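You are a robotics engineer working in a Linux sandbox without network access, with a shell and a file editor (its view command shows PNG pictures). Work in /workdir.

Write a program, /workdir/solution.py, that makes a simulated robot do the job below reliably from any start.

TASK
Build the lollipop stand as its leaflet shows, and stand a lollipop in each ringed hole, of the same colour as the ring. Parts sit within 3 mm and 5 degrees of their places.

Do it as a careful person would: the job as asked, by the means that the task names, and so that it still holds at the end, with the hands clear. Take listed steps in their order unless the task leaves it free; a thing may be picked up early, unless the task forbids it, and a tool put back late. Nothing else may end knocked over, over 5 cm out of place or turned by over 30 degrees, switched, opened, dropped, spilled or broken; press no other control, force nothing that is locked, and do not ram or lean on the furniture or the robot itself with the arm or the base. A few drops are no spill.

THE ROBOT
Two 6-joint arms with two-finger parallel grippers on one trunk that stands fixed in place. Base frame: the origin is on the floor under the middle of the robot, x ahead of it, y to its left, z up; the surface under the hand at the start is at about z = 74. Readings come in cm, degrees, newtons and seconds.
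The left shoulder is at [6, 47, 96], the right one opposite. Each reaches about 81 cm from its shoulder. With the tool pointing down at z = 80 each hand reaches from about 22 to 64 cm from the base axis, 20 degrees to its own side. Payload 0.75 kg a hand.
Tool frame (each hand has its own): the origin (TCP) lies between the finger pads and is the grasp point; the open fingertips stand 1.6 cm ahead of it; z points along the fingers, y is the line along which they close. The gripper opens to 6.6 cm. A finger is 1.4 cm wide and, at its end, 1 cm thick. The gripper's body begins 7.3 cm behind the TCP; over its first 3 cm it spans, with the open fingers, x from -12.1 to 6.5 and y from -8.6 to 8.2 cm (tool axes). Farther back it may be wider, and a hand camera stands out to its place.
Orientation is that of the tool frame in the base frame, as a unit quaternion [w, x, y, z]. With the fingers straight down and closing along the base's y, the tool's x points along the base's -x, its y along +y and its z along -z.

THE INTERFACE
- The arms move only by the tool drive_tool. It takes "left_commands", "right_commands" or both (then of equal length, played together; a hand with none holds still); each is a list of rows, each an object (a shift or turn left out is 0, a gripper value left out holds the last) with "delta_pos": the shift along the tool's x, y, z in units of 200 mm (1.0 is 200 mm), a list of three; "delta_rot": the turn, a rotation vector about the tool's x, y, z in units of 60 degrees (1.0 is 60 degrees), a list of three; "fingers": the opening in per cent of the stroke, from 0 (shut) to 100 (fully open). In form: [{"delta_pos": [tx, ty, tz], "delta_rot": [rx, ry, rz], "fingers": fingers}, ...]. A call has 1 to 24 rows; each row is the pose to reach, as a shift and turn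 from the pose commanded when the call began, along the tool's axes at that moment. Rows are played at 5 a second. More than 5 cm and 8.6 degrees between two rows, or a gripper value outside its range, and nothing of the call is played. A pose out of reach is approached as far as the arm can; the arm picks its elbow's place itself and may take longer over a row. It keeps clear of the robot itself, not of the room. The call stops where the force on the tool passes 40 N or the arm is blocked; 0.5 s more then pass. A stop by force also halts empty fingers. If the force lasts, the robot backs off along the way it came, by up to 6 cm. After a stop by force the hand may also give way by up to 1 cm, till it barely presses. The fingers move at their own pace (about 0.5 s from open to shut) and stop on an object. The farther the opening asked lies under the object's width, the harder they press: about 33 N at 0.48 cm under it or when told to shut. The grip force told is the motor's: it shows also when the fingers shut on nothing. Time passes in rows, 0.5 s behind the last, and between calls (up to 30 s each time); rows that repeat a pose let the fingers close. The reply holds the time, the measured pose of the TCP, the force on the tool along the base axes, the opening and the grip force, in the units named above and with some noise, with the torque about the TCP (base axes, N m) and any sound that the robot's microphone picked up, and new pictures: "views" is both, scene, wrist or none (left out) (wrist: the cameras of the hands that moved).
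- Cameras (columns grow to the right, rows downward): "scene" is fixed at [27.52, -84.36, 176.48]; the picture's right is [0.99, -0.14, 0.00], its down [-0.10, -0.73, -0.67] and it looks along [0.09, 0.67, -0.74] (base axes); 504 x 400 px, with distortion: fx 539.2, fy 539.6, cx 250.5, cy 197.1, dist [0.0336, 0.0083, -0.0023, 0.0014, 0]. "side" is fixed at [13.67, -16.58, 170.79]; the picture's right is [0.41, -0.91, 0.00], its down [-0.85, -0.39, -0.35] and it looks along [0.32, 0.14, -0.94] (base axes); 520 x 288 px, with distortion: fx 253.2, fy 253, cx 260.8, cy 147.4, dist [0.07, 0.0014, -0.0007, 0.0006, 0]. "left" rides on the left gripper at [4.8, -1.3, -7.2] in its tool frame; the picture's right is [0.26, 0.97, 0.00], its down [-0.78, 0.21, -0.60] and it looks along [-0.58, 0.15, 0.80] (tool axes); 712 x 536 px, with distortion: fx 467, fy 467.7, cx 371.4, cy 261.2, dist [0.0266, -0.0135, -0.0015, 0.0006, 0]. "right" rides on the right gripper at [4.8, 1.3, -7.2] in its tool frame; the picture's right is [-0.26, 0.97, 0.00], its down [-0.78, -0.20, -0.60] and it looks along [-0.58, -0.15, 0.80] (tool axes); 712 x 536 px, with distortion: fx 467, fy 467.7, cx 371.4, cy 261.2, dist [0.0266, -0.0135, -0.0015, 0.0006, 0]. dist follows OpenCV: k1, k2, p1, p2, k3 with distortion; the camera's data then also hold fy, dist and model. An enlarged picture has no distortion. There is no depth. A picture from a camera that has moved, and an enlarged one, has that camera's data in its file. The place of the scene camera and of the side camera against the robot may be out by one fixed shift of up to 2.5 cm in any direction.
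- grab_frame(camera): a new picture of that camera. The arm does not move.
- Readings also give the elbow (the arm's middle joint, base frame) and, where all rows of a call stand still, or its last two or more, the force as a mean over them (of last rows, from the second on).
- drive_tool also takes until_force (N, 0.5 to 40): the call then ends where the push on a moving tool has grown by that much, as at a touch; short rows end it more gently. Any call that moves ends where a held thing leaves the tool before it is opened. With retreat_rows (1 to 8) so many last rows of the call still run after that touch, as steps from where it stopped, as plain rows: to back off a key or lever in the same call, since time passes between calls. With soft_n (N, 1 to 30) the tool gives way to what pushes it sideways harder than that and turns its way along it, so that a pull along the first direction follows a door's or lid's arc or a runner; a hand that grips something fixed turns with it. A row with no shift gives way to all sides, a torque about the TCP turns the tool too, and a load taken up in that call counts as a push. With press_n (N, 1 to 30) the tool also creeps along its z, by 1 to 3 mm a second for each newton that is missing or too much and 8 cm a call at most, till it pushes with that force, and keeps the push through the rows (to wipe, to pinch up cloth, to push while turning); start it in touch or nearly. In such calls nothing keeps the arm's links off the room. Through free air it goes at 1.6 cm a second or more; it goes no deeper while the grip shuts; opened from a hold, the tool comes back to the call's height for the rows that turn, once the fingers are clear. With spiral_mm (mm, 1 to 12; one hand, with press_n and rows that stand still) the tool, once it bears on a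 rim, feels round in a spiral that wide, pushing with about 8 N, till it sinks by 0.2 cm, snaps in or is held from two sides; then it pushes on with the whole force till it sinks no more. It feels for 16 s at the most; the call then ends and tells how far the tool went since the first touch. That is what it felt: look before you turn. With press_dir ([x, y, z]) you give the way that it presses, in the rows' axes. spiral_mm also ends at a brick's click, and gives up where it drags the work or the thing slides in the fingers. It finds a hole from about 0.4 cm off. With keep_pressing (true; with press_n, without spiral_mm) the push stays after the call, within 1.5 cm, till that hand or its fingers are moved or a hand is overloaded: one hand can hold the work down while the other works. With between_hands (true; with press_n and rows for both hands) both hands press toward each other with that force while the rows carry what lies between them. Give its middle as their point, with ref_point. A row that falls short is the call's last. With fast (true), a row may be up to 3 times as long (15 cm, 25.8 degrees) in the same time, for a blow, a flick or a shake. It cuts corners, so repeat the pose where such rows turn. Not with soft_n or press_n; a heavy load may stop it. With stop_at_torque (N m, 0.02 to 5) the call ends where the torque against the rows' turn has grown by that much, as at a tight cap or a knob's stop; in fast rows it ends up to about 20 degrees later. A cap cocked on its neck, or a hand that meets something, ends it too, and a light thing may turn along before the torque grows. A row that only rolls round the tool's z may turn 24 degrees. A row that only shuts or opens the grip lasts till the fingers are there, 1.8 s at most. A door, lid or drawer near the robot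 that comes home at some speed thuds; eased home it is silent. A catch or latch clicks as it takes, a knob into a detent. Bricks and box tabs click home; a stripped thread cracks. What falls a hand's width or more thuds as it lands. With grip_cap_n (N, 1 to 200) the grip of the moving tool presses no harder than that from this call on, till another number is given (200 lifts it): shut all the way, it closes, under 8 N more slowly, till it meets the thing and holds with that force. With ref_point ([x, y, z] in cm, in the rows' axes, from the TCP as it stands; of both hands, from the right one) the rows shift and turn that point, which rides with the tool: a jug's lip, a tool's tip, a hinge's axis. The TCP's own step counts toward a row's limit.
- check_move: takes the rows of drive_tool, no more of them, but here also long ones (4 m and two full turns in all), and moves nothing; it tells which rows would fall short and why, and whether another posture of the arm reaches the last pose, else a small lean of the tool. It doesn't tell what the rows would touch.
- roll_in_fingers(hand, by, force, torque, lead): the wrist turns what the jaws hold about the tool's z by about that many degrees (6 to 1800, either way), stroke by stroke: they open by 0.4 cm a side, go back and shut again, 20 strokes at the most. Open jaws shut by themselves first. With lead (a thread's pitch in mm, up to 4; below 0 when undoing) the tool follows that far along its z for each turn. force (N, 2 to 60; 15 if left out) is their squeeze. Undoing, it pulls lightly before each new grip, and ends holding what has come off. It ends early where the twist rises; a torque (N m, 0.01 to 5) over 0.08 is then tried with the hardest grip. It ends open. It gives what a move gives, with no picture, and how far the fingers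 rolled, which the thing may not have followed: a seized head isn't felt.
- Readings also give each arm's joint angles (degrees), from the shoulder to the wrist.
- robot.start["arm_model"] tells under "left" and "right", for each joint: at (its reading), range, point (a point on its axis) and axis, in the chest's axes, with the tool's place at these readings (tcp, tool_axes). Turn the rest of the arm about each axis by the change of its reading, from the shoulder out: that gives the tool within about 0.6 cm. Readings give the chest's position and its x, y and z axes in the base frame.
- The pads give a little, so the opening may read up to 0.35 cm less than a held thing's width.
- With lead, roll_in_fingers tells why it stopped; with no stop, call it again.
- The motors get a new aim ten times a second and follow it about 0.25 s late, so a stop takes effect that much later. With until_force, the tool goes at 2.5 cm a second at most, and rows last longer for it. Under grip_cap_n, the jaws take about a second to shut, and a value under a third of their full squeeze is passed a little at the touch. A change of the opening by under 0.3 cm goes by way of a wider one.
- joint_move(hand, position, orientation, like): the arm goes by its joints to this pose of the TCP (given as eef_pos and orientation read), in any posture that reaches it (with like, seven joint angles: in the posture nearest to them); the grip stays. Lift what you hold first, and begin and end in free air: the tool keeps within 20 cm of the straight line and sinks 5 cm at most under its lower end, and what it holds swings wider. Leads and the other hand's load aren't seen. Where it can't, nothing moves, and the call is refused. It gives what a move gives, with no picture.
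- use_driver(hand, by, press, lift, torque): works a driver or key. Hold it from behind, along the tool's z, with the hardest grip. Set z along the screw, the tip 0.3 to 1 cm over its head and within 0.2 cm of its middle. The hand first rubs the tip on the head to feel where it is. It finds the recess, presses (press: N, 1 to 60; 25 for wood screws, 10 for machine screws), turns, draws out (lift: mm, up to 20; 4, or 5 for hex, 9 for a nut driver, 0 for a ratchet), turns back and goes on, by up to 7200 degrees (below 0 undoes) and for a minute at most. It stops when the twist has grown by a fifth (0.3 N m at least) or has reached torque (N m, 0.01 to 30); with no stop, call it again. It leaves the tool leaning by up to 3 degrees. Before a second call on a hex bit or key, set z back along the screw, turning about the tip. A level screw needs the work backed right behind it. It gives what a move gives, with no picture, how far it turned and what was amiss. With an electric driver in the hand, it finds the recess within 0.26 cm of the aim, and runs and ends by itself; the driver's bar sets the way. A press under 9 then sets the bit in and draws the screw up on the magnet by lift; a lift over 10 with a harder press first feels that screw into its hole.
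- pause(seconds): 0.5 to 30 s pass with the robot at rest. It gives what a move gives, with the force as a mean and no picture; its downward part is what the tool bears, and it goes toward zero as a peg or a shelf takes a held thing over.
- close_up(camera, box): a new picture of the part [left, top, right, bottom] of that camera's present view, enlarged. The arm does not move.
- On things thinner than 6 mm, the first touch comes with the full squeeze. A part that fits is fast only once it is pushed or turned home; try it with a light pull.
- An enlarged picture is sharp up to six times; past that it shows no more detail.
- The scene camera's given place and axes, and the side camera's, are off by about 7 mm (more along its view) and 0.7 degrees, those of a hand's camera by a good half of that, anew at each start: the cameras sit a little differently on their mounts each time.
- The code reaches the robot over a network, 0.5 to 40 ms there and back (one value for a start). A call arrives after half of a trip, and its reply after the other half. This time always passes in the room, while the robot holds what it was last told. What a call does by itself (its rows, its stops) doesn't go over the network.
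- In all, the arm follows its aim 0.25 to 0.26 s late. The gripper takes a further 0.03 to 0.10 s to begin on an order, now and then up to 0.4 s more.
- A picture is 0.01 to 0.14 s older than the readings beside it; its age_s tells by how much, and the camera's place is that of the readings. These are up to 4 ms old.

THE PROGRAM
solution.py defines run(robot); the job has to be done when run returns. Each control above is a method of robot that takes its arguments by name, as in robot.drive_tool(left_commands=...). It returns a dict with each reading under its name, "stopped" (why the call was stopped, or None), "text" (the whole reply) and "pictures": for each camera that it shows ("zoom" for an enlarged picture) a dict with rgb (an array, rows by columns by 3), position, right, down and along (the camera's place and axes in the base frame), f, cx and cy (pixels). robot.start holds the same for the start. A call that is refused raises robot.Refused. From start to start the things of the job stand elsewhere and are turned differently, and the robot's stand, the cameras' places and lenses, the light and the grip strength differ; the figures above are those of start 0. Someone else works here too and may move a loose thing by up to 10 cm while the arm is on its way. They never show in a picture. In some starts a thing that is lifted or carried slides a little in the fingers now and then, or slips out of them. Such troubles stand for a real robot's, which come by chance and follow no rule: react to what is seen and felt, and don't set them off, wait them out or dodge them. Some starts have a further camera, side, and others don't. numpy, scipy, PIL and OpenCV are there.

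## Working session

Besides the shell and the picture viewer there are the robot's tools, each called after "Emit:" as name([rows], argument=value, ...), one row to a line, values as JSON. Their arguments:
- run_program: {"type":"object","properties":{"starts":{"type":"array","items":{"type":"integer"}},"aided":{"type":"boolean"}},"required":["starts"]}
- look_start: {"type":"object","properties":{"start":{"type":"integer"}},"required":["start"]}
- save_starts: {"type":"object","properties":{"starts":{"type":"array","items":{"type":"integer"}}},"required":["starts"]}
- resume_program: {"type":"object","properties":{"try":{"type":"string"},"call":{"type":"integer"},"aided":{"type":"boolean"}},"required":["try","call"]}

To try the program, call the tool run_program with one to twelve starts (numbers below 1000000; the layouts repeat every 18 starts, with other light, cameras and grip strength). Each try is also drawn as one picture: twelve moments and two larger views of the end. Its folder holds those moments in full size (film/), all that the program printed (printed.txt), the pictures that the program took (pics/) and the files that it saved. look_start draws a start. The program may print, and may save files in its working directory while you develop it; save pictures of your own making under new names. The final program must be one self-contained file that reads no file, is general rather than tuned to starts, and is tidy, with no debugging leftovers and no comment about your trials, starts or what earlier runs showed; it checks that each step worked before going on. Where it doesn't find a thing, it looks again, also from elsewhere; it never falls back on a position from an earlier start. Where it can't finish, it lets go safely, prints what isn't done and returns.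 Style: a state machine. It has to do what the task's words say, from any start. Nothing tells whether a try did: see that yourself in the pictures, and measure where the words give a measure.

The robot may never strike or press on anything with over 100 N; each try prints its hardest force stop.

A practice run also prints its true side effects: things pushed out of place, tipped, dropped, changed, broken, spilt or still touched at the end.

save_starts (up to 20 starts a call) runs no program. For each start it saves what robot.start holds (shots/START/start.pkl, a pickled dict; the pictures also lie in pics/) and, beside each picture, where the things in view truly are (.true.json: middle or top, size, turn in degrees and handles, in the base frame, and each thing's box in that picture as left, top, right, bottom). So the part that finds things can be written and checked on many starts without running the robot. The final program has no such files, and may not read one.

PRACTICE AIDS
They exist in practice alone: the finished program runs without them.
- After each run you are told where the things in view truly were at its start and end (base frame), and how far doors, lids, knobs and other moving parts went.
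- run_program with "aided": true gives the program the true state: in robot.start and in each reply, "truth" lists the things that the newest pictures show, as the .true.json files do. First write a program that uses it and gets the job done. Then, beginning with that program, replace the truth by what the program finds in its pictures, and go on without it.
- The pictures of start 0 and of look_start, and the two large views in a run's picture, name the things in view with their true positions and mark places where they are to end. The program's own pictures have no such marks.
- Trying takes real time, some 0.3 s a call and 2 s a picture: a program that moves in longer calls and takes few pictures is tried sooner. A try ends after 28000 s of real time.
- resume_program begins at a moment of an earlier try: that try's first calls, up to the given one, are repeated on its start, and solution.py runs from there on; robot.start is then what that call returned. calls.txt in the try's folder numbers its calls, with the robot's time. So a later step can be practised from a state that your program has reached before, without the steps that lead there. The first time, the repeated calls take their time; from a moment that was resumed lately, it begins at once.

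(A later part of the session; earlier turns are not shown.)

```bash
cd /workdir; cat dev/hook.py dev/resume.py dev/_resume.py dev/fix1.py dev/fv.py dev/devlib.py dev/world.py dev/t23.py dev/t17.py dev/t19.py; ls runs
```

```text
# ================================================================ development hook
import pickle, time, traceback, os, sys
np.set_printoptions(precision=2, suppress=True, linewidth=220)
DEV = dict(calls=0, pics={}, views=[], log=[], t0=time.time(), last=None)
class Tap:
    def __init__(self, robot):
        self._robot = robot; self.Refused = robot.Refused; self.start = robot.start
        self._note(self.start)
    def _note(self, r):
        if 'clock' in r: DEV['last'] = r
        if r.get('truth'): DEV['truth'] = r['truth']
        for c, p in (r.get('pictures') or {}).items():
            p['id'] = (c, DEV['pics'].get(c, 0)); DEV['pics'][c] = p['id'][1] + 1
    def __getattr__(self, name):
        f = getattr(self._robot, name)
        def call(**kw):
            r = f(**kw); DEV['calls'] += 1; self._note(r)
            DEV['log'].append((DEV['calls'], name, kw, {k: v for k, v in r.items() if k not in ('pictures', 'text')}))
            return r
        return call
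_view_init = View.__init__
def _init(self, picture, at, gains=None, mount=None, gap=None):
    _view_init(self, picture, at, gains, mount, gap)
    self.id, self.gains, self.call = picture.get('id'), gains, DEV['calls']
    DEV['views'].append(self)
    for v in DEV['views'][:-60]:
        if not getattr(v, 'kept', 0) and sys.getrefcount(v) < 5: v.rgb = v.clear = v.tint = None
View.__init__ = _init
def _dump():
    pickle.dump([dict(id=v.id, at=v.at, gains=v.gains, mount=v.mount, gap=v.gap, arm=v.arm, joints=v.joints, call=v.call) for v in DEV['views']], open('views.pkl', 'wb'))
    pickle.dump(DEV['log'], open('log.pkl', 'wb'))
_run = run
def run(robot):
    try:
        (dev_run if 'dev_run' in globals() else _run)(Tap(robot))
    except Exception:
        print('EXCEPTION', ''.join(traceback.format_exc().splitlines(True)[-5:]))
    finally:
        _dump(); print('real %.0f s, cpu %.0f s' % (time.time() - DEV['t0'], time.process_time()))

import io, base64, zlib
class _P(pickle.Pickler):
    def persistent_id(self, o):
        if isinstance(o, Tap): return ('robot',)
        if isinstance(o, View): return ('none',)
        if isinstance(o, type) and globals().get(o.__name__) is o: return ('class', o.__name__)
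        if o is NO_MOVE: return ('class', 'NO_MOVE')
        if isinstance(o, dict) and 'rgb' in o: return ('none',)
class _U(pickle.Unpickler):
    def persistent_load(self, p):
        return self.robot if p[0] == 'robot' else globals()[p[1]] if p[0] == 'class' else None
def _thaw(data, robot):
    u = _U(io.BytesIO(zlib.decompress(data))); u.robot = robot
    return u.load()
def _freeze(job, name):
    f = io.BytesIO(); _P(f).dump((job, name)); return zlib.compress(f.getvalue())
DEV['states'] = []; DEV['fits'] = []; DEV['base_calls'] = 0
def _wrap_state(name):
    f = getattr(Job, name)
    def state(self):
        DEV['job'] = self
        m = self.move; k = DEV['calls'] + DEV['base_calls']
        DEV['states'].append((k, name, _freeze(self, name)))
        print('[%d %.0fs] %s' % (k, DEV['last']['clock'], name), (m.part.name, m.arm.name, round(float(m.cost), 1), 'seat' if m.seat else m.goal[:2, 3]) if name == 'approach' else '')
        if DEV.get('stop') and DEV['stop'](self, name): return None
        return f(self)
    state.__name__ = name
    setattr(Job, name, state)
for _n in 'find_base calibrate_arms find_parts choose search approach grasp carry lay_down align insert release check recover inspect finish'.split():
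    if hasattr(Job, _n): _wrap_state(_n)
_fit_outline = fit_outline
def fit_outline(outline, views, guess, *a, **k):
    F = _fit_outline(outline, views, guess, *a, **k)
    if DEV['states'] and DEV['states'][-1][1] not in ('find_base', 'calibrate_arms', 'find_parts', 'search'):
        o = getattr(outline, '__self__', None)
        DEV['fits'].append(dict(call=DEV['calls'] + DEV['base_calls'], state=DEV['states'][-1][1], kind=type(o).__name__, name=getattr(o, 'name', '?'), views=[(v.id, v.at) for v in views], guess=guess, pose=F.pose, counts=F.counts))
        d = to_twist(inv(guess) @ F.pose)
        if DEV.get('loud', 1): print('     fit', getattr(o, 'name', '?'), 'turn', d[:3].round(1), 'move', F.pose[:3, 3] - guess[:3, 3], ' '.join('%s %d/%d' % (n, c[2], c[1]) for n, c in sorted(F.counts.items()) if c[1]))
    return F
def dev_note(job, what):
    m = job.move; a = m.arm; r = DEV['last']; d = to_twist(inv(m.goal) @ a.tool @ m.held)
    print('    ', what, 'off', job.offsets().ravel(), 'turn', (m.goal[:3, :3] @ d[:3]).round(1), 'F', r[a.name + '_wrist_force'], 'dq', a.command - a.read, 'gap', a.gap)
_play = Arm.play
def _play_logged(self, path, *a, **k):
    try: return _play(self, path, *a, **k)
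    finally: DEV['log'][-1][3]['cmd'] = (self.name, self.command, self.read)
Arm.play = _play_logged
_dump0 = _dump
def _dump():
    _dump0(); pickle.dump(DEV['states'], open('states.pkl', 'wb')); pickle.dump(DEV['fits'], open('fits.pkl', 'wb'))
"""usage: resume.py RUN:CALL[:state] ... [extra dev files]: builds solution.py so that it goes on from those moments"""
import sys,pickle,base64,subprocess,glob
extra=[a for a in sys.argv[1:] if a.endswith('.py')]; L=[]
for a in sys.argv[1:]:
    if a in extra: continue
    run,call,*name=a.split(':'); call=int(call)
    S=[s for s in pickle.load(open(f'/workdir/runs/{run}/states.pkl','rb')) if s[0]==call and (not name or name[0]==s[1])][0]
    L.append((call,base64.b64encode(S[2]))); print('resumes at',run,S[:2])
open('/workdir/dev/_resume.py','w').write(f'''
def dev_run(robot):
    def miss(item):
        job = item[1][0]
        return sum(norm(a.nominal.tool(a.read)[:3, 3] - robot.start[a.name + '_eef_pos']) for a in job.arms)
    DEV['base_calls'], (job, name) = min([(c, _thaw(base64.b64decode(d), robot)) for c, d in {L!r}], key=miss)
    for a in job.arms:
        a.lens = View(robot.grab_frame(camera=a.name)['pictures'][a.name], np.eye(4), a.gains, a.camera, FULL_GAP)
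    if 'dev_fix' in globals(): dev_fix(job)
    job.work(getattr(job, name))
''')
subprocess.run(['/workdir/dev/build.sh','dev/_resume.py',*extra])

def dev_run(robot):
    def miss(item):
        job = item[1][0]
        return sum(norm(a.nominal.tool(a.read)[:3, 3] - robot.start[a.name + '_eef_pos']) for a in job.arms)
    DEV['base_calls'], (job, name) = min([(c, _thaw(base64.b64decode(d), robot)) for c, d in [(45, b'eJzsnXkgVO/fsO0kS2WJipBKpb2kUnMijV1oRUl2ycjSopQQKkml0b5oQ2kvpcYMWkkhaZPCKGkhSVNa3g+zfcyY7/Lb3t/zPOaPyVznzL0v133POadIqZ1ROWLtrwRpjwD3kJDkBEkryuLk2GSHIeuTI5INEqTcg5eGJC9INvAVS5CcFrwUHZIOpiymhCb7dt+Q7JAgFei+1CsZmJ+Pb2hyglSIn6dXstVveCXI+XhRlnqFBq9q/5aEe2hbcGTCXGVs24tMDFN2NfiSt5UsxnmRCaemrYDyyaSY8CryadXVZGL2j3vwKiIT0xvaT/aCmNwDfbzagmoLjeH1ivNdzh9e7dSZG6JDJJ/y4uH+0U4JXuzeBApBRLgEh7pF/tG5kMogil9gKDeVhAYnDgY5kvOHypSgI4/lp3h1frhjCv/k8Ijv7MJimI1rLzYyMfn2adXwKgv24ak27CJkTJRgly4x6cAVh3cb+rMPmz7dDa89ZMYYe3Z1EJPk29PGOZwPqQw6CofD8uDrLWRi5IB2ApmUcl/pF8LNo1DpkkmNKJX02lXHL3VXNiCT3lxNWGug371jJoS/3eHwn3yb9Ob069GsQ0lkUi2ltH8TcyuZnnms575XYV9FfJvUx6j6XT+z4ezDSbWLpm2cYEOmJ/aV2yMRNpBMb/jluq3EzgTyKBMSAC26PZcb2S+vBMlQjyB2WzY921aJy6B0drNLkdAgs4s+oVsohRLg5r7Si1dC9IbfIyzqTmiT6UGLbUs/pf8gk5JU0oeOmj2GnYxl46TqrRLUyCTeeVte7ykzNDnISSX73M5SGZagHhi2NGjVCDcPSrDXiKVhAaF+7sHB7quSExTcgr08KIEhocFhHqHJO6Cntp+ZnCAb6Mk+ZUeytdiGZDPxxclxyY7JBtbi1pIbkn0nJ0h7hq4K8mr7ioS3cfLGePZRyQRxk2Q7O7v2Lt7+Zi0Wmrx4o5kGt0ZWq54mV4XHkJZNkX98RGwekQyHY9vioyz1C3QPSIYBRdrM190vEA0pkgGUFcm+k3yntCXFl8RNiAx8IG80G9Ue7isvBjsCZ86/YkQHTnA4fG6LMkHKF4akPw+UHUikA/tf7iDA4268z+2BylK8vUO8QkP+LNy/8WoPV3opJQzGC+FQpaylYtvDjWSf3UjqPBQNouNn/nn9N7xzuLKWzOj8e428evrjVDaS2tMpF+JLCQvw9AruJKmS7ALQ4CaIGzFuCAnSYUFBbd82hp7l4R7gHgwNzJdsJqdTO2uDI3UqAY3CEaYRb2jHyb4r2o4siyua7ybOO+LrHujJOWIlfuxN9Lex3COLvXhH+huHiXVbMoh9JAzaQrCXu+cf1Jl2ko7Fi5t6jHPH3iTsiRlIjI42ylzi50H0z9wwWcfRhXj3QrtKMtaCGN0n1yWQMZqdFUkf96BkMqEEY6n2FccE2SA/j9AwSDbMiZRAr+S22VHWg7J0aXuCRUZ9/pPFRG2DAYxwj1vXCvoNIqjz3BfYLvQgCsV/m5wf5kLYTMv4ENLbglCMWLGldiInalm/QLeQUK+g5PiE7qGUAE83D5iFg93/sP3MMng+OtanmL5t13LKldI6+vD7W97rhFbTZ01QKlvloEIcfaA5wP7jR5KWU5nx1+EF9CFm8rb5t/LpQb6T14272ER6V5pxt6+xG+ng7ApGVp8aeln+8zEvT74lBaW6vVm6up+I9iXQfmS8goMpwZ11n17s8kgqU81ePoKVTW9Jzk8xNKqis2J8u7nvvEe69ivl9G7tZ6TAnFFXnfSZ9AFS6k4xJ8+Rek9+uGJzYy59rjzT/bf3UVLu4P3nDYzO5Oy3TdjzxnwtvfeRftZ7x+TS3ZaM8ba4do3OXCar5HrtCf1e+gJa9ecFpChK4NOLOrNIlkt/29w4/4Y0kNVjJ/G9kDTSYur6ug9v6exW69E+YPmK+drxBi1fx3/tgOU7/187VvkuEh3e3y3k9vB8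/qh1HYs1WPv7dwPpo2POceffJ3Nq3xW4DSiYQfrgqhkbyOpNODr9djBTz8wRG1t49RucFxbtnljfzZOUd9joQ/1WMmPVxy+WcD592O2PW4HT065+ntB2XvnZRqlL3+b+pdHJN1D0oMRNBzc+brjt3wtjjxodxiDf1Z0MP77rOhl5fKM7H3Rk/kKnnD18oe0L6JTdfpxUeAyd0tOH7s4MqabLv0+ck0RWJ8I21UePgk7po5A30eZ8Ad1uz3itXLV8etTbcvPelC+k1rLW95YvgukmvcY791Guod/LGdbke/EtSfznm9LJuf3/WqeU9oHG3VmfbCu86TD9j+NP/74WnU3+CrvNV5LUp6whpeds4IQZGuzuF9BJmBLWMuy8LzLROpwlFVpKj812U1nkd5M3Ye19fFn+mX0t3aZARzPV/gPdZra5Wn7SUxIhndC9RusBnXse1Xb1BS3dWyTv1AUZBQ+q6d4BQ9NrdZ/Q+z0cI09IXGCnQyqA0unIL8atgvb5N2wxdG1Zftfu7qvg4KsIX/byhklZ2Vrct0cb7tUufZYv2tWdTIzq3W7KaAHj8Kbd/tACZq6Xdptsw7dobOH3Vf3vXrr4agkuWgj+oqV95TbWq/PDHdP2J4eHu7eLMpmY9pNTmpNHtH0+zT48uWf7pEomxlm1L0aAsNrnWfZh4jDn2wavvdteZMJkIVrTEIntQZGJIaacJc9o9nmQvUEi1yt0vF4hve2/qZtEpTiZVFNiN7lofNrfWq/8ybfpNYDmrZoK5/U5mLP8zkUy/Si7wXC+rePC6GNUw/82fShar5ASXoW1/NT9TaZvl74ufiRwJKwYfm56dvWLM2RvJFqo+I5ml0YEp4SHcBcpOvfal4RevmMFlyakpRF0i3WF28mkzcvCEnWpTuwYKbrDV4zeehMiYi85yKRtbZXh8J6dnc1TZO9YL7hHJnEThJYmf+aJohYMvrb/a2Zbsb/5+vPZln3e318LVIVDWa8nCxznn/d31gJ/NNty08GND1ctd7YNPneQ9Epwtu3fNOJcxu8pHWdbVRWFuL2Cs21B0rGtI4N4s61vnOjyDwlft2ZcTy1igLbuSMuDExlfvzx4R4xfSIxdtF399Z5v9G4TT51qfGpLWIV98Qx0WchOZSKZ6NM+Znj7brXz3S469NLcqCdRx/oQA1pfLVj5YyJjXAu5/69BCwXK0I7zmRP67njfPX9UwSOpDzxY7sWk2C9Lp8eCF9gee6V1KKyaPgryGrtChfhWOy1eoeEjqXHI5+bvSwpIpve3WtEX5ZMaNd/pGnxopku+7SFPqnMmzfCWNE9Vq6GfOlU3Mu3MW9LZvPiNOX21GH+pgg+LtnSZX3GSr8e9JX3WJc3XHHKOXh0x7PLZCXfpl4bWhqrqSDCCWXqUZBqD9HuQk+S7C19JNiz5A/GUM6QPimeu9jCj04ecW1m9d3r11NBrScxym7WklITUz9vH5JKuxThTSjYcIq0JXNdyZvkJ+mHD+88VnR/Rn/m4v6V/2UNaO4u62oWST7p+5lFh1u8rpCT55TLiZ/LaLd037X/NiPF3i/fPRwz30l0mreDTlSY3v5+9dClnu3Nwf0aYO32k/tXxO2Q1iFndTE9e33s252Ico/AXnGdnsseGmuhAD9SSmxa+nUyURpePh/NJDMv4zzsTHUi1zvPlvsN5eQbG2y5K/PMjBjcd3Pi44f4bR4zyPyovmaBdtpHOxaRpkh6baZfr6K7qEXe991XTZ7jcX/J+qiox/EnDPJnGj6RBY96YpM4sINVvjt4itTSfNPnTkCk3lnymN6+cW0518CDdqDvr92ZyDZ1JmVcmt+Mtaah9VMqv7X+xA77ovLyYINyu/SNJA4aGk7YVRrHPrfsj1f7j2P75V3sKGnybwhZ7JUgv9gr08G3f5jNt/4vfI6V9ZRKkFruHeLUdlTJt+4N/UNE/Q1wMcBCl7fgfVM20PJ3otia6+KT0QdUYJ/pTXZ+8d1uvX6evUdglH0kmLme2c9IMznkr5Lr3+7ar8Hp/veoTGkN0GWWKVp8O6GSbOJzX1yoKKTLhFrlTfuDsAUOciD/OKncjY3EAxWNJSJtD80yX80dsMpkxiMsG8ZkU27qs2z5wQwtN3pCcIO3l6ePF/bFFyhw+4GJJkKGwf/JIkPQI80r2z2srJZn23xc6W7PpW0u2l5PpIkkxMZteSwY5PpZgqNr06RUTx291l4PnaksMk2QEF2Z4jN/D37u5+GGO5uMHkoz5UZvyb2b15fGE2Xpf7jOkGGKTKqPU3/Th8dLn4nNTWqQZ/XQvVq4dwed7FeccvOUjy/i24Ebmnh2aPG5z4LTOwG7dGIoZlXTtvny+dlTDIqn78ozE9wtNL97R4PG80fdph9MUGPOv+86oOMDnweJe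Yds2KQlxF3E9v5QxPYTCCbUy7Sar1lMo3qLtHy0v1/YUSue5kxofbQ/0EspXWaBc/zETVRjiAuXA0PuocPqcilC5kV4t3aQhpSpUzqE9PGMbh6sK1QuXv7tQ+2H1Sm2hcBLHzd5X4MVf1nPjfZgzSVtLX0conWI1STmhCXzOzVdww7EkRh2fc8tBqkQrfYyRrlC5fc/ocSgomM+55Xx1Y3Hlsb18zq2Xh4cLK7ad5fN8Tj0K8khOvQuGw20ngvFy25VgOrntUDBfvHYrUA7cdi5Ybtx+IVjO3H70XqBe2Fsd7gGUQJ8/64oS6/OulNtfpqeqaVx8+KqBp+RJMjtyI5KK6Wp0C/KLuo887rRrworhCs/pPo+Hj1ol9oHHV1quYV13rqaT49TmrzWq5/F7k9d5Hzj0ml7E/pfHOefROd/jcU64dE48PM5JB52TLh7npJsuxs6HEJfl5E8wnO2c/HG5LydeB07+uHwGJ52rOPnjck5+6Nz8cfkKznkWnO9x+ayO5cbjOznpUOWki8ulOtYLjz+MZOdTkG/jlIuaQDgzOeXoKxAvJz8kskA6Ofkh3RfIlzmnXlcLlAMnXJKdQLlx202iQDlz25mcQL1w+cfIDvUYqc4JJ75jvUdy29+cju0kktv+BNpVJCc/pMKO7TByDec8847tNtK+Y7nx+NaO5czjius71AuPc36eCwtd4R7c2YZfh87I/bKEQGPmRibY+LmFINhZRBQCt9GS7gl0xpUdG4NgZycJdvakzgtBTKzzQhCTFTHIbBcxyHA7oUDhcxstfcZfHGS4nXCFiEFmlkC5cTvhThGDjJSIQYbTKbmNOZLbCbd1bPyR3E44s2Nn4TZawUGG22gFB5lIbic079h5I+06lhuPJ3YsZx6X63yQifwoYpDhdkJ1gUFmTsd2wuMrRQwyhX8yyKwRMcjYixhktooYZBQFBhnunrp/jnib+/JdVton2MsrMNk/H7h/RdvbDXj7ixZrsGucvpyyJIMbC3e2ZlJn3/YfJ87j3Nnds9tQpd4vf/FSxbUBibqV3Z33tfI41x6CYorDW6+yeJxrGzUremb527XwONdOxqWF/w4PaOZxrsUan1/drUTvM49zLdbrU6rmstVNPM61JUHOtSvBcLg2NlYgXq69MQXSybU9ikC+uHYoWA5cmxQsN659CpYz11YF64XLy30Kn39tlGIIhtPPL8N4Z6EMj3PjtWutXxmaJMfj3HT+3mz2vXS0PI9z83WHlmIqcaQ7j3PLQWn6iqMFTxT46eGU2+uTppF5dxV5nFvOzEGmq1MClXicWy92cSNCyHl8zrVYQc61WMFwuO1EMF5uuxJMJ7cd3hXIF89iEzqWA7edC5Ybt1/0FShnbj96IlAvbb3Vv/DP+2GXwrJfXQrbob66FPZfqLD+pX/eD7vslf3qslc277JX9uvfbq8yq7wC2q5UZetr09/UV860S3Cj4U7THB3icYFpnce5GsDRIR7nagNHh3hcQDN4XEBLeHxtR43h8byO2sPjAprE4wJaxeMCGsbjAtrG4wKax+MCWsjjAhrJ4wLayU8PR1MF64XLh7K1VigcjgYLxevF1mZetxfQbB7n5ouz3OAPux01nscFtJ/HBZYJPC6wrODx/I7LEB7n6usEgXAEljk8LrAs4nFuOwwUyBdPXwXKgdvOBcuN2y9qBcpZYBnI41362qWvba8ufWXzLn3t0ldUbl362qWvbH2VDPby5LirnMTfc1fOD58ENw6BH0p5nDunl7F/WOVxgR9ieVzgh1seF/ihl8cFfhjm8bUdf0jm8byOPzzzuMAP1Twu8MM2jwv8EM7jAj+c87jAD+08LvDDPI9zHVKw3AR++Oenh+OogvXC5WrsCwuEwuFciCAUL+fCBeF0si90EMoX58IIoXLgXEghVG6cCy+EyplzoYZQvXAu7ODx/I4XgvB4ZMcLR3hc4EITHhe4MIXHBS5k4XGBC194XOBCGR4XuLCGn56OF+LweJe7drlr26vLXdm8y1273BWVW5e7drkr1139lrLdNUE6oP1ZIyL01YDbXRmS3EA1GO23rYUMZIh1eGkw9rTdEDVfX4i3/0MMEOLt94MM0hPiRW1X9irodn7+a8HbMDnpuSB4FTgn3si+Qrw9fBvNztOv2VtEvKpCfFx7vL1ExNtDiO9qv2NMQYi3hzNWToi3X+F8T1KIF7dz/hUFHeIVaxHii9ozUC/ED7Wnp0SIR7I5SZBzwhHinHiFOCedIjh/y5HLR7HLQYhzyk2It/8T2UOIc+pFiPuy67Hz8DV7C/F77HYiIt6+Qpwdr5YQZ8fbX4jfY7dzIc7pF53HSwwQ4px+13l6Qgby+B/ocSf9nPsSdV9cF+/iXfy/kf+BfrP7+fQECT/jP3kKQftI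8JvzEoyri3fxLv7fz0UtAPy123as2/eu+4veu9bgSgEhwQ2QK8eDGB0jUhPBVUTwniK4kgguL4LLiOASIvgPeue8WQSvE8GLRXGSiHBE8GYR/IcILkF0zmVEcHkRXEkE7ymCq4jgaiJ4byH+B/LZSTv7/z+JdvH/mfwP5Ke9nfmPgUaGm9p/36jdxf9n8H9udu1sa40QsbVGiNhaI9r/Ed5aI0RsrREittYIEVtrhIitNXa8wltrhIitNULE1hohYmuNELG1xolXaGuNELG1RojYWiNEbK0RIrbW2PEKb60RIrbWCBFba4SIrTVCxNYaN14hLmJrjRCxtUaI2FojRGytsT8Lb60RIrbWCBFba4SIrTVCxNYaJ16hrTVCxNYaIWJrjRCxtUaI2FpjfxbeWiNEbK0RXVtrXbyL/9/jf7a1xrHLtq4u3nlYXbyLd/H/Afzft3dGdIxITQRXEcF7iuBKIri8CC4jgkuI4Ly9MwHeLILXieDFojipc14ngjeL4D9EcAmicy4jgsuL4EoieE8RXEUEVxPBewvxrr2zLv6f4P/A3tl/26jdxf9ncPbs6hW2OEE6xNcrwLv9CZdO7X/huTasbYY902mL5D/Ccrn0tGf9mxpIFnkloxLvZpJiNbWVpZdI0zyvGc3TryOIqWxOD+Gc98XuyzGNqHKTak0b+m6WGqNXQUHvSbulp9watyvukm3BdXZaG0mTht029/3qSIjIEufFfoSl/2X4lgGZITmW8/9xcf5oe1SlvjfnseqcP4DRf4h4fKV/W+ztz64UumhPKsgvcAnnjpONf/GOk33ROmNjKFUk9pXyXKMQE2sRpzjd0HlFYl9Zz99n+zGs+v6rPs9J7Cvxe/I48SG2UXfHQxL7yn3+/pvOcrV82t18EvtKfz5njF3a87LlHnrTtXiX8YOVeTz+3OXH2m5F9D6zaOumGPEf7jKv/uXSjeUV9H5PaTG+2/gPdzH5vmRo9qNa+vmVJQlXpvD5d+PbcqsWfBDi0gd1p371aBIKxzc/NefShy9C8d5jOuUGj/omlM6FFj8cSnr9oAvm692sa2qL1/6iiwuUg02v9NcGo8QYguVmtSWt6meZGEOwnC9+SH6aaSDOEKwXLmc/slJVKBz2nStqPG7LifdERJjJJAt1Hq/npFPslm7EWw3+vis3X8xKa931JXxexCkH2dTJjl4B/Ed9csvt82xdoorJ51Kccg5WOUyznsDf7+XWywmzlKsD3PmcxKlHQb6YU++C4URy2olgvNx2JZhOVU47FMyXCbfdCpSDmCG7nQuWG7dfCJYztx+9F6iXrjtOuu44aXt13XHC5l13nHTdcYLKreuOk647Tjjyujig7XHr7fJ68G/Ka8v3gFWt2jm8RsGdpCssnG6mu5bzOFdejT+crCmZxm+MXHn9MVLprfXtOh7nyqvu14Xy3RL4nYMrGVrxHy12nvvE41x5vTd3g9iGHfxHu3Dl9Y5tTMuIF/xHu3Dlda/SgteJMV94nCtJgpwrr4LhcCWsSCBerrz2E0gnV/L0BPLFlddWgXLgyutEgXLjSmeNQDlzJfWbQL1weRab0wXDqWSHw+NceTVix8vjXHn9yU4nj3PzxakvviR0LAd+o+5YbvxJv2M587hAvfA4qWM98jhXXu8KhBPZsZ3wuEC74nGuvA4QyBdXXsVHdSwHrrwKlhu3XzwXKGduP5Ju7VgvXfLaJa9try55ZfMuee2SV1RuXfLaJa+cJ1UGhQUHBXD19dLf1FfOnhHBjUZgj4nHufrK2ZPicaLjHhaP63Tc8+JxgT0yHo/vuKfG4/M67sHxuEnHPTseF9jj43HpjnuCPC6wh8jj9zruOfK4wB4lj3P19ffNjuVg03EP<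 truncated 413540 characters >vjx9RuntSj/deJljW7DnzKHJ8lgx+adrD1tirjuWk3W0FdJl5iarR0oKa/5k63WnNXt91qzxMse2YM+ZQ/Fb3PJY8fL3Wqvg9zOI1Rw42QrmJPwAfK9UYlrJ4lFOMal0xWew58yh+C34im55rJj83Wx8fW1M7HNwtRXSZfzcVGK2yeKtTjHXdMUf4z9T/HOnPFa8/Ou7TnKbQ2Ofg5utwL9lTZFKTiJZPsEpp5Cu+LrdZ2qXx0pnHMDNR4x9DklthXQ5lZxbsnyZU84sXfkjt88UPWmoOJfTGij2OSSzFW7Pop9eRHY5Z7uccLryo26faSwP2hBxXLs1fvzn4MlWpFAzkazewanmIV35f7fPND7P3xB5ijpndsZ9Dl5sRSo1QcnqeZxqetJV3+L2mcbXsTREHi4xRhv/OXi2FT5r3pLVqznVrKWrfsvtM02s0ypJc57Z7oyL2Ofg1Vb4relMVo/pVJOZrvpEP+fuRHudtrXGT0cdhd0ZLrHPwZetqEcvIruaZrua43TV37p9pnZ1ttGep81MOvcRJp5RxFc/9bH16UVkV7NvV1Ofrvpyt8/Uro482vM0y6RzH2HiGVx89V3/nWIcx25PilOcIZ23130SsTrPdO0jjN/DFv85+N3fkGoMwW7PlVOcIZ23n31A6dxHGL+HLf5zSKlvWSoxBJs9hU5xhnTefva5NUydfkmtzyGV/WkpxRBs9sw6xRnSeXvdxxmzMQ29LyKV/ZeWHvqMIdjtCU/8nXTtXXbdx+ywTzm+z11DyjuVeCOY/cYQvJw7kq69+V578MR0PdHGNOQ+lMQYmNf982D3E0Ow6+lRJ86Qrt4THnvwxHTdLsdb/30o9pddDMxLfwiwe40hJNaa2vVrSVdfFa89eGK67lTDUJ99KG667hQDS9b/JKazXmIIibXUdv1a0tU3KFkfocQ+QW41OqmsL5P1a3SLgSXr7xPT2WQxBLu9Ana/0xC3Wx+sZOdVpRI/SdYjM1kMzK1/VUxnk8UQ7PbCOP1Oum+3Pm9e+o/5iQ966T3v5TN06s/m9LnandFjt9fL7nfSfTv1MfTaX89P/NvL2QpebZRT/0EnuxUfQ3Day+j0O+m8nfp0+ukfmSy/kygrN3n7iYHZ9dd0npe99AlPTy9aL31q4/vQ+u2Pmpi/9Oqv2K6DfMbAkuls4ny886+6fZZT6f9bn3hhLTQpraHq29s+01dt+5VKf+v0rTcbuldFY7pS79+evnjKD0nescv/+QTp0W/e75a3F3mno69H9P1ueXuRdzr6ekTf75a3W3+vmA9e374e3/dD3S1vt/5e8WcU1Kevx/f9fnfL26sPnmq9VXzsrOF7aTXGy3t/r3gfPNV6wvjYcOpzblO+6nGGUgr1svG5D79z7q5jV/z7KOSRU6oHr5Xb8zbn7lp2PHX9rk9/et4nm3N3zXkzNfsdOyMs1f70vLebc3d9PyU1/yR2Rliq/el5H5tzfzh+obMt8XpGWKr96aN2KVM9VhvLldyWuJ0RRg0rdcOp9Ke39rum0GO1aeu4P9udeEYYdcPUaqfSn573fnqs7ho6nqbzvlPoT897Lz1Wd1Udr+959n7705dY5zE67w3alXU8HfL225+e93Z733Z9HU+PvNnf6ac/Pe/j93b+cHQ8ffJmD7PX/vS8Z36tj443PZmnab60zi7osuMsg3099afnfeL+Za86nloMy2udTrLfjf+5dzkn1v+ket43tjl6dkFXEz3LoK+n/vS8j+3P96rj/mNYiflS9/ozr/Vw8fu+vNZZOfWP9rOWx/eI7tXsYNkNdBn50u8jWX963tvt0U8Ww/JWC/T9s+u1PtNPvWf8vkY/dYRO/aM9n/fNHmRrL3JHy1ZjP9Bp5EyPIrf+9LyP70GRbJ++11q3eB1M3GvrVn/sp545ft+unzpZt/7Ryc77jq3lo3vtO1nzIzYbO4JuR3tLOfen5z0+e7I+FH5qOZOdj+pUX++3Xj9+X7rfOnC3/tFu533H1vL42vh/+CTMk9hu+sXQo8fqwe/Qn573bn1WUqlVTnb+r9P+Eb/7UeL7Lvjd55Csf7TTed/oJLoZ7ZXS1fID6V1Cjw169NAXiV5UVv8vm/70vLfrI+SnH0XiGQfJzrd22h/ld79VfF+R1M4Dd+8fbXfeNzqJbkZ1tNuO3kD7WT166ItELyr6f9Fzzepvl9CfnvfxfbL89ltJzEV76f1ut/8vlf2E0Vix9/PCE/+el/7R8ed9o4voJLqJjtK7JNr76oAdZxocbvX/ouda/FkTyJ6+d/S/ow9etLeQ/35Ciblor73f7fa3prRflq9+zgu32YfppX907Lxv4q/oJLqJjtIvhh499EWK9no7wvYsFfSdz4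D+d/TBo3+w335ZdrloP73fE/dvp7IfPLoG9H5euN0+Yy/9o8nl0F+Ang700aB3CTpKjx76ItGLKtlZQeg9/e/og5esD7yXvbB+e7/H72VPtd9BdL3t/bxwp330yfpHIw/kQh8NepfQL4YePfRF8nMWFvpPH7xU+ncm5qJT6Xtoxz2lfh717BPh1D86XtboIjqJbtLbmn7Lfs96w+bQBy/d/Tvjv++7B7+NnNxqDNx01k8fFKez1eNlTZ98bG99zjK0bE8D9O90OscmmZ1xsgVe+3k42eRkfX7s+iuhgzz3MVn76W3pdFYn9r4h+nc6ndPkNo+6zXVe+3kk8zmi9tG+j1Vi/zCee2xtKr0t3c6ibYj+nW7nkDn5iW6+nNd+Hsn2wyeuX+L7tNmdQ51qb0u3s5Ybon+n2zl7TuugZHeyfh5e98PH1ufJbEh9elu6nSXuJS7ot39nsnMk7db5ydbjyfp5eN0PH62DqtujLXGOrE9vS6ceh9goP3Fvr/07k52TahfHShZvStbPw+t+eLczROJ9wPr0tnTqccjzk0peJ1n/TrveG8nitF5iqk79PLzuh49yS35GDjJPxxklds9PffKWTv077XpvJMtDeMkZOPXzSLYf/n867vEMKL/1mF7P4OHvpiMvn5gzs+9j4J5n85oXs+vn4ZT/jddxP2ecpeN8DKfnJz21VYl5WS99DNz+j5f8/fd/I7G+IVHH/Z7hl47zMZyen/TXDqZSh1Lf2hXnmtdUzqhMx/kYTs+P177Ljbumyl7HmTtTOYO1vutrt+fHbx+VxlszWFvHY3NnKmcM13d97Zqj22X2NtStnXLq0ZYsL1/f9bXbZ9lQfWl3zlXX10zljPj6rK+TfZbf7+nZFeTNVbcWzq6GzW1dVJ/1dbLPsnaOZFeQN1fd2kE/dYOprq+9fJZ1c4C7grwTL391samur718lvY57l1N3lze675TWV97r3F2quHY1eTN5bGvj+81iPfP0r1G6Ycp7+i6xu8axNvfTh7r/2HJO9GWJK91j/5d7/rtHuvftXpxJJe30zxpLwP/e1S8xPob/1rey+VNB1OJQ/vzNZPH+pvmPrTEy1ufAq/zpF3fZS/+t9dYf9OWNVfynif+4tC1/57X9aW/WH9Tvbz1PPHuA9r/PS/xk6YtR69XcluSim475fDc44M/hCu5LfGfP3T/e07x750qhoxdzn5gzJb40W2v/Zhs8zs/iMvd705Ft/30Y4rPX+48GWTycpe3v7W7F9sU9bXja+hi+fmdwz/Tl7O8mdu8rd2jfyeV3m7xezj9426KV12djF+TeFu7f/93Uu3tFj1D1i/upihz+9x9zA6kOk96tSXx+8H9426a8naLKdV3nvRqS6hP9ou5acqby9n2pmueTGZLqAX3g7dpxwe57OfN+uRvnOqenXpL+Me668nbq277nSftekv4x7prydtbfWRqPndMt+N7S3jF+X0Nza4lby+6XV+fO6bb7Jvyh7Mpy9tJbsnqI+vvc8f3TfGKdVeQt53ckufD62dLYvNkrG+KF5wxvdgV5J0oN3d5p8+WxHow3XRVs+ifLrugbOiFQye3u/icC0acc94ZY4edWTyi7Pqy/Uae0Dwra+QF/DOSf47lnyH8Y/TP1AuHjvx3tt7M1j+TW1x0zrCLw2Wnl03OGX3+RcPKRmRNzinixYSyP+5fWnZ52X6Tc4rPD19QNuLiEUcf2ao875BFx655f4B+fHzZ5OZnjh1dNqL1yNv42z/VP5NzRpx/7lnWH/ktL/73R0Y+o8FOL9tvUNagrKODO0RzdZn1tup/b4dNbnHxOWddMKLsf78yueX5Y4add855Z+tbuTO5ykeekJOl/zY5Jzxq2MX6drsdv9lq+PljzwgPO/OCsmsklJwRwwBy+IjCQVnjy0YMuFp49xuUPShnUM6EshFHTzyyJPuyT7YdMrJmwHGT1vfY5/53BnRou8ez+7y3ZsfXTU9fMPKAPf5w5ccDfvrie+UP3PDh07MG7nfqrftduOPr+AHVvfquOua6yICn3j9j6D0rPxjQ4rYHpq957f2nz83pvvUPR2wd4K5K6wfw6U3OOfv8M891hXlz6KSZM+Z+OmDhEyfdPrZV5Onl+5z930+vf+KJrWf9843HfnNM8Lno9wfcsuP3Lm7VtuemGS8+kXXe5w+eecmMAe+0HjZlvzYv/HpN4BcdSzf999ex4f+08Lw/9279p6Aryv/BtOQ6cpo+4gtRuRZnjz0zPEYf78/+P+WX2JI=')]],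 key=miss)
    for a in job.arms:
        a.lens = View(robot.grab_frame(camera=a.name)['pictures'][a.name], np.eye(4), a.gains, a.camera, FULL_GAP)
    if 'dev_fix' in globals(): dev_fix(job)
    job.work(getattr(job, name))

def dev_fix(job):
    new = Bench(job.arms)
    for a, b in zip(job.bench.seats, new.seats): a.mouths = b.mouths
    print([p.name for p in job.bench.parts if p.pose is None])
    job.bench.lollipops[-1].pose = job.base.pose @ shift(-3.4, 18.2, 5.3)
DEV['stop'] = lambda job, name: name == 'choose' and job.bench.seats[5].part
"""fv.py COLS WIDTH run:index[,index..][:z] ...  shows fits (z = crop to the part)"""
from devlib import *
def part_of(f):
    k=f['kind']; return Lollipop(f['name'].split()[0]) if k=='Lollipop' else globals()[k](f['name'])
def show(run,idx,zoom):
    F=pickle.load(open(f'/workdir/runs/{run}/fits.pkl','rb')); V={d['id']:d for d in run_views(run)}; out=[]
    for i in idx:
        f=F[i]
        for vid,at in f['views']:
            v=open_view(V[vid]); v.at=at; same=[g for g in F if any(x[0]==vid for x in g['views'])]; sc=2 if zoom else 1
            im=None
            for g in same:
                v.at=[x[1] for x in g['views'] if x[0]==vid][0]; im=draw(v,part_of(g).outline,g['pose'],im,scale=sc)
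            if zoom:
                P=part_of(f); uv=v.project(apply(f['pose'],np.vstack([e.points for e in P.outline((inv(f['pose'])@v.at)[:3,3])])))
                lo=np.clip(uv.min(0)-40,0,[712,536]); hi=np.clip(uv.max(0)+40,0,[712,536]); im=im[int(lo[1])*sc:int(hi[1])*sc,int(lo[0])*sc:int(hi[0])*sc].copy()
            cv2.putText(im,f"{i%len(F)} c{f['call']} {f['state']}",(4,18),0,0.7,(0,255,255),2); out.append(im)
    return out
if __name__=='__main__':
    if len(sys.argv)==2:
        for i,f in enumerate(pickle.load(open(f'/workdir/runs/{sys.argv[1]}/fits.pkl','rb'))): print(i,f['call'],f['state'],f['name'],end='; ')
        sys.exit()
    ims=[]
    for a in sys.argv[3:]:
        p=a.split(':'); ims+=show(p[0],[int(x) for x in p[1].split(',')],len(p)>2)
    mont(ims,'/workdir/v/m.png',int(sys.argv[1]),int(sys.argv[2]))
import json, pickle, glob, os, sys, time
for _f in sorted(glob.glob('/workdir/src/*.py')):
    exec(compile(open(_f).read(), _f, 'exec'))
from mont import mont
np.set_printoptions(precision=2,suppress=True,linewidth=200)
def load(f):
    d=json.load(open(f[:-4]+'.json')); d['rgb']=cv2.imread(f)[:,:,::-1].copy(); return d
def rpose(r,h):
    w,x,y,z=r[h+'_orientation']
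    return pose(Rotation.from_quat([x,y,z,w]).as_matrix(),r[h+'_eef_pos'])
def bgr(v): return np.clip(v.rgb,0,255).astype(np.uint8)[:,:,::-1].copy()
def ortho(v,T,x0,x1,y0,y1,s,z=0):
    xs=np.arange(x1,x0,-1/s); ys=np.arange(y1,y0,-1/s)
    Y,X=np.meshgrid(ys,xs)
    uv=v.project(apply(T,np.stack([X,Y,np.full_like(X,z)],-1))).astype(np.float32)
    return cv2.remap(bgr(v),uv[...,0],uv[...,1],cv2.INTER_CUBIC)
def draw(v,outline,T,im=None,reach=2,scale=1):
    im=cv2.resize(bgr(v),None,fx=scale,fy=scale,interpolation=cv2.INTER_CUBIC) if im is None else im
    L=inv(v.at)@T
    for e in [e for e in outline(inv(L)[:3,3]) if len(e.points)]:
        px,n,seen,found=seek_edge(v,L,e,reach); uv=v.pixels(apply(L,e.points))
        for p,o,s,f in zip(uv,px,seen,found):
            c=(0,255,0) if f and np.linalg.norm(p-o)<1.2 else (0,0,255) if s else (255,0,0)
            if np.abs(p).max()<3000: cv2.circle(im,tuple(np.round(((p+.5)*scale-.5)*8).astype(int)),8,c,-1,cv2.LINE_AA,3)
    return im
def last_run(): return sorted(glob.glob('/workdir/runs/*'))[-1]
def shot(s): return pickle.load(open(f'/workdir/shots/{s}/start.pkl','rb'))
def truth(s):
    T={}
    for f in glob.glob(f'/workdir/shots/{s}/pics/*.true.json'):
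        for t in json.load(open(f))['things']: T[(t['name'],tuple(t['centre']))]=t
    return list(T.values())
def run_views(run):
    run=f'/workdir/runs/{run}'; out=[]
    for d in pickle.load(open(run+'/views.pkl','rb')):
        d['file']=sorted(glob.glob(f"{run}/pics/*_{d['id'][0]}.png"))[d['id'][1]]; out.append(d)
    return out
def open_view(d):
    v=View(load(d['file']),d['at'],d['gains'],d['mount'],d['gap']); v.arm,v.joints,v.file,v.call=d['arm'],d['joints'],d['file'],d['call']; return v
from devlib import *
class Fake:
    def __init__(s,n): s.start=shot(n)
def true_bench(n):
    T=truth(n); R=Fake(n); arms=[Arm(R,'right'),Arm(R,'left')]; b=Bench(arms)
    by={t['name']:t for t in T}
    b.base.pose=pose(rz(by['stand base']['yaw']+90),by['stand base']['centre'][:2]+[76.6])
    t=by['stand shelf']; b.shelf.pose=pose(rz(t['yaw']+90),t['centre'][:2]+[75.8])
    t=by['lollipop sign']; b.sign.pose=pose(rz(t['yaw']+90)@ry(2),t['centre'])@shift(z=-4.45)
    for p,t in zip(b.posts,[t for t in T if t['name']=='stand post']): p.pose=pose(p=t['centre'])
    for L in b.lollipops:
        t=by.get(L.name)
        if t: L.pose=pose(rz(t['yaw']+90)@ry(-t['tilt']),t['centre'])@shift(z=3.1)
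        else: print('no truth for',L.name)
    b.table=TableMap(b.base.pose); B=b.base.pose
    def blk(t,h): return block(pose(rz(t['yaw']),t['centre'][:2]+[74]),(-t['size'][0]/2,t['size'][0]/2),(-t['size'][1]/2,t['size'][1]/2),(0,h))
    if 'parts holder' not in by:
        t=by['lollipop sign']; by['parts holder']=dict(centre=list(np.array(t['centre'])+rz(t['yaw']+90)@[-4.7,0,0]),size=[15,14,2],yaw=t['yaw'])
    if 'lollipop holder' not in by: by['lollipop holder']=dict(centre=list(B[:3,3]+[0,21.5,0]),size=[11.2,24,2],yaw=-90)
    b.clutter=[blk(by['parts holder'],2.05),blk(by['lollipop holder'],2.05),block(B,(-11,11),(36,60),(-2.6,1.9)),block(B@pose(ry(25),(16.5,0,-2.6)),(0,30),(-21.5,21.5),(0,31))]
    b.marked=block(B,(-13,13),(-70,-34),(-2.6,-2.6))
    return b
def say(m):
    if not m.cost<np.inf: return '-'
    P=m.part.pose@inv(m.held); Q=m.goal@inv(m.held)
    f=lambda T:'az%4.0f ln%3.0f'%(heading(-T[:3,1])-90 if 0 else heading(np.cross(UP,T[:3,1])),np.degrees(np.arcsin(np.clip(T[:3,2]@unit(np.cross(UP,T[:3,1])),-1,1))))
    return '%s %.1f [%s > %s]%s'%(m.arm.name[0],m.cost,f(P),f(Q),'' if m.seat else ' to %s h%.0f'%(m.goal[:2,3].round(),heading(-m.goal[:3,2])))
from world import *
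def dry(b,verbose=True):
    out=[]
    for k in range(30):
        if all(s.part for s in b.seats): break
        t0=time.time(); m=b.next_move()
        if not m<NO_MOVE: print('   STUCK',[s.name for s in b.seats if not s.part]); break
        if verbose: print('  %-16s'%m.part.name,m.part.pose[:2,3].round(),say(m),'h%d'%m.part.holds.index(m.hold),'%.1fs'%(time.time()-t0))
        out.append(m.part.name[:3]+('' if m.seat else '*')+m.arm.name[0]+'%.0f'%m.cost)
        m.part.pose=m.goal
        if m.seat: m.seat.part=m.part
    print(' '.join(out))
if __name__=='__main__':
  for n in map(int,sys.argv[1:]):
    b=true_bench(n); print('==',n,b.base.pose[:2,3],end=' '); dry(b,len(sys.argv)<4)
from devlib import *
import re
def survey(run):
    V=[open_view(d) for d in run_views(run)]; V=[v for v in V if v.call>0]
    s=int(run.split('start')[1]); T=truth(s%18)
    txt=open(f'/workdir/runs/{run}/printed.txt').read(); m=re.search(r'left .*\[([^\]]*)\] (\S+)\n',txt)
    B=pose(rz(float(m[2])),[float(x) for x in m[1].split()]); Bt=shift(*[t for t in T if t['name']=='stand base'][0]['centre'][:2],76.6)
    return V,T,B,B@inv(Bt)
RUNS=sorted(os.path.basename(f) for f in glob.glob('/workdir/runs/01[01]_*'))
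if __name__=='__main__':
  for run in RUNS:
    V,T,B,W=survey(run); base=Base('b'); base.pose=B; shelf=Shelf('s'); t0=time.time()
    F=[F for v in V for F in [find_board(shelf,v,75.8)] if F]; shelf.pose=max(F,key=lambda f:f.matched()).pose
    tr={t['name']:apply(W,t['centre']) for t in T}
    print(run,len(V),'shelf',len(F),apply(shelf.pose,(0,0,-.9))-tr['stand shelf'],'%.1fs'%(time.time()-t0))
    for c in list(base.rings)+list(shelf.rings)+['brown']:
        L=Lollipop(c); t0=time.time(); F=find_lollipop(L,V,base.solids()+shelf.solids())
        if not F: print('   ',c,'NOT FOUND'); continue
        cols=np.array([v.colours_at(F.pose[:3,3]+np.random.normal(0,.4,(30,3)))[0] for v in showing(V,F.pose[:3,3])]).reshape(-1,3); col=np.median(cols,0)
        e=apply(F.pose,(0,0,-3.1))-tr.get(L.name,np.nan)
        if norm(e)>.35 or c in('brown','orange') or F.share('stick')<.5: print('   ',c,e,'z %.2f tilt %.0f'%(F.pose[2,3],angle_between(F.pose[:3,2],UP)),'head %.2f stick %.2f'%(F.share('head'),F.share('stick')),col,np.array(hue_saturation(col)),'%.1fs'%(time.time()-t0))
from t17 import *
ims=[]
for run in (sys.argv[1:] or RUNS):
    V,T,B,W=survey(run); base=Base('b'); base.pose=B; shelf=Shelf('s'); t0=time.time()
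    F=[F for v in V for F in [find_board(shelf,v,75.8)] if F]; shelf.pose=max(F,key=lambda f:f.matched()).pose
    tr={t['name']:apply(W,t['centre']) for t in T}
    print(run,len(V),'shelf',len(F),apply(shelf.pose,(0,0,-.9))-tr['stand shelf'],'%.1fs'%(time.time()-t0))
    S=base.solids()+shelf.solids()
    ok=lambda p:all(s.distance(p)>.3 for s in S) and np.all(np.abs(apply(inv(B),p)[:2]-(4,4))<(28,44))
    t0=time.time()
    for c in list(base.rings)+list(shelf.rings)+['brown']:
        L=Lollipop(c); F=find_lollipop(L,V,ok)
        if not F: print('   ',c,'NOT FOUND'); continue
        e=apply(F.pose,(0,0,-3.1))-tr.get(L.name,np.nan)
        if not norm(e)<.35 or F.share('head')<.6: print('   ',c,e,'z %.2f tilt %.0f'%(F.pose[2,3],angle_between(F.pose[:3,2],UP)),'head %.2f stick %.2f'%(F.share('head'),F.share('stick')))
    t1=time.time(); M=TableMap(B); P=[apply(W,t['centre']) for t in T if t['name']=='stand post']
    print('    posts',[(min((F.pose[:3,3]-p for p in P),key=norm),round(float(F.share()),2)) for F in find_posts(Post('p'),V,M,ok)],'%.1f %.1f'%(t1-t0,time.time()-t1))
    t1=time.time(); F=find_sign(Sign('s'),V,M); ts=[t for t in T if t['name']=='lollipop sign'][0]
    print('    sign',F and (apply(F.pose,(0,0,4.45))-tr['lollipop sign'],round(float(heading(F.pose[:3,0])-90-ts['yaw']-heading(W[:3,0])),1),F.pose[:3,2]*57,{str(k):v[1:].astype(int).tolist() for k,v in F.counts.items()}),'%.1f'%(time.time()-t1))
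    pickle.dump((M.picture(V,1.0),B),open(f'map_{run}.pkl','wb'))
002_start3
003_start2
004_start0
005_start0
005_start3
006_start3
007_start2
008_start3
009_start3
010_start0
010_start10
011_start1
011_start13
011_start17
011_start2
011_start3
011_start4
011_start6
011_start7
012_start1
012_start8
013_start8
014_start8
015_start8
016_start8
```

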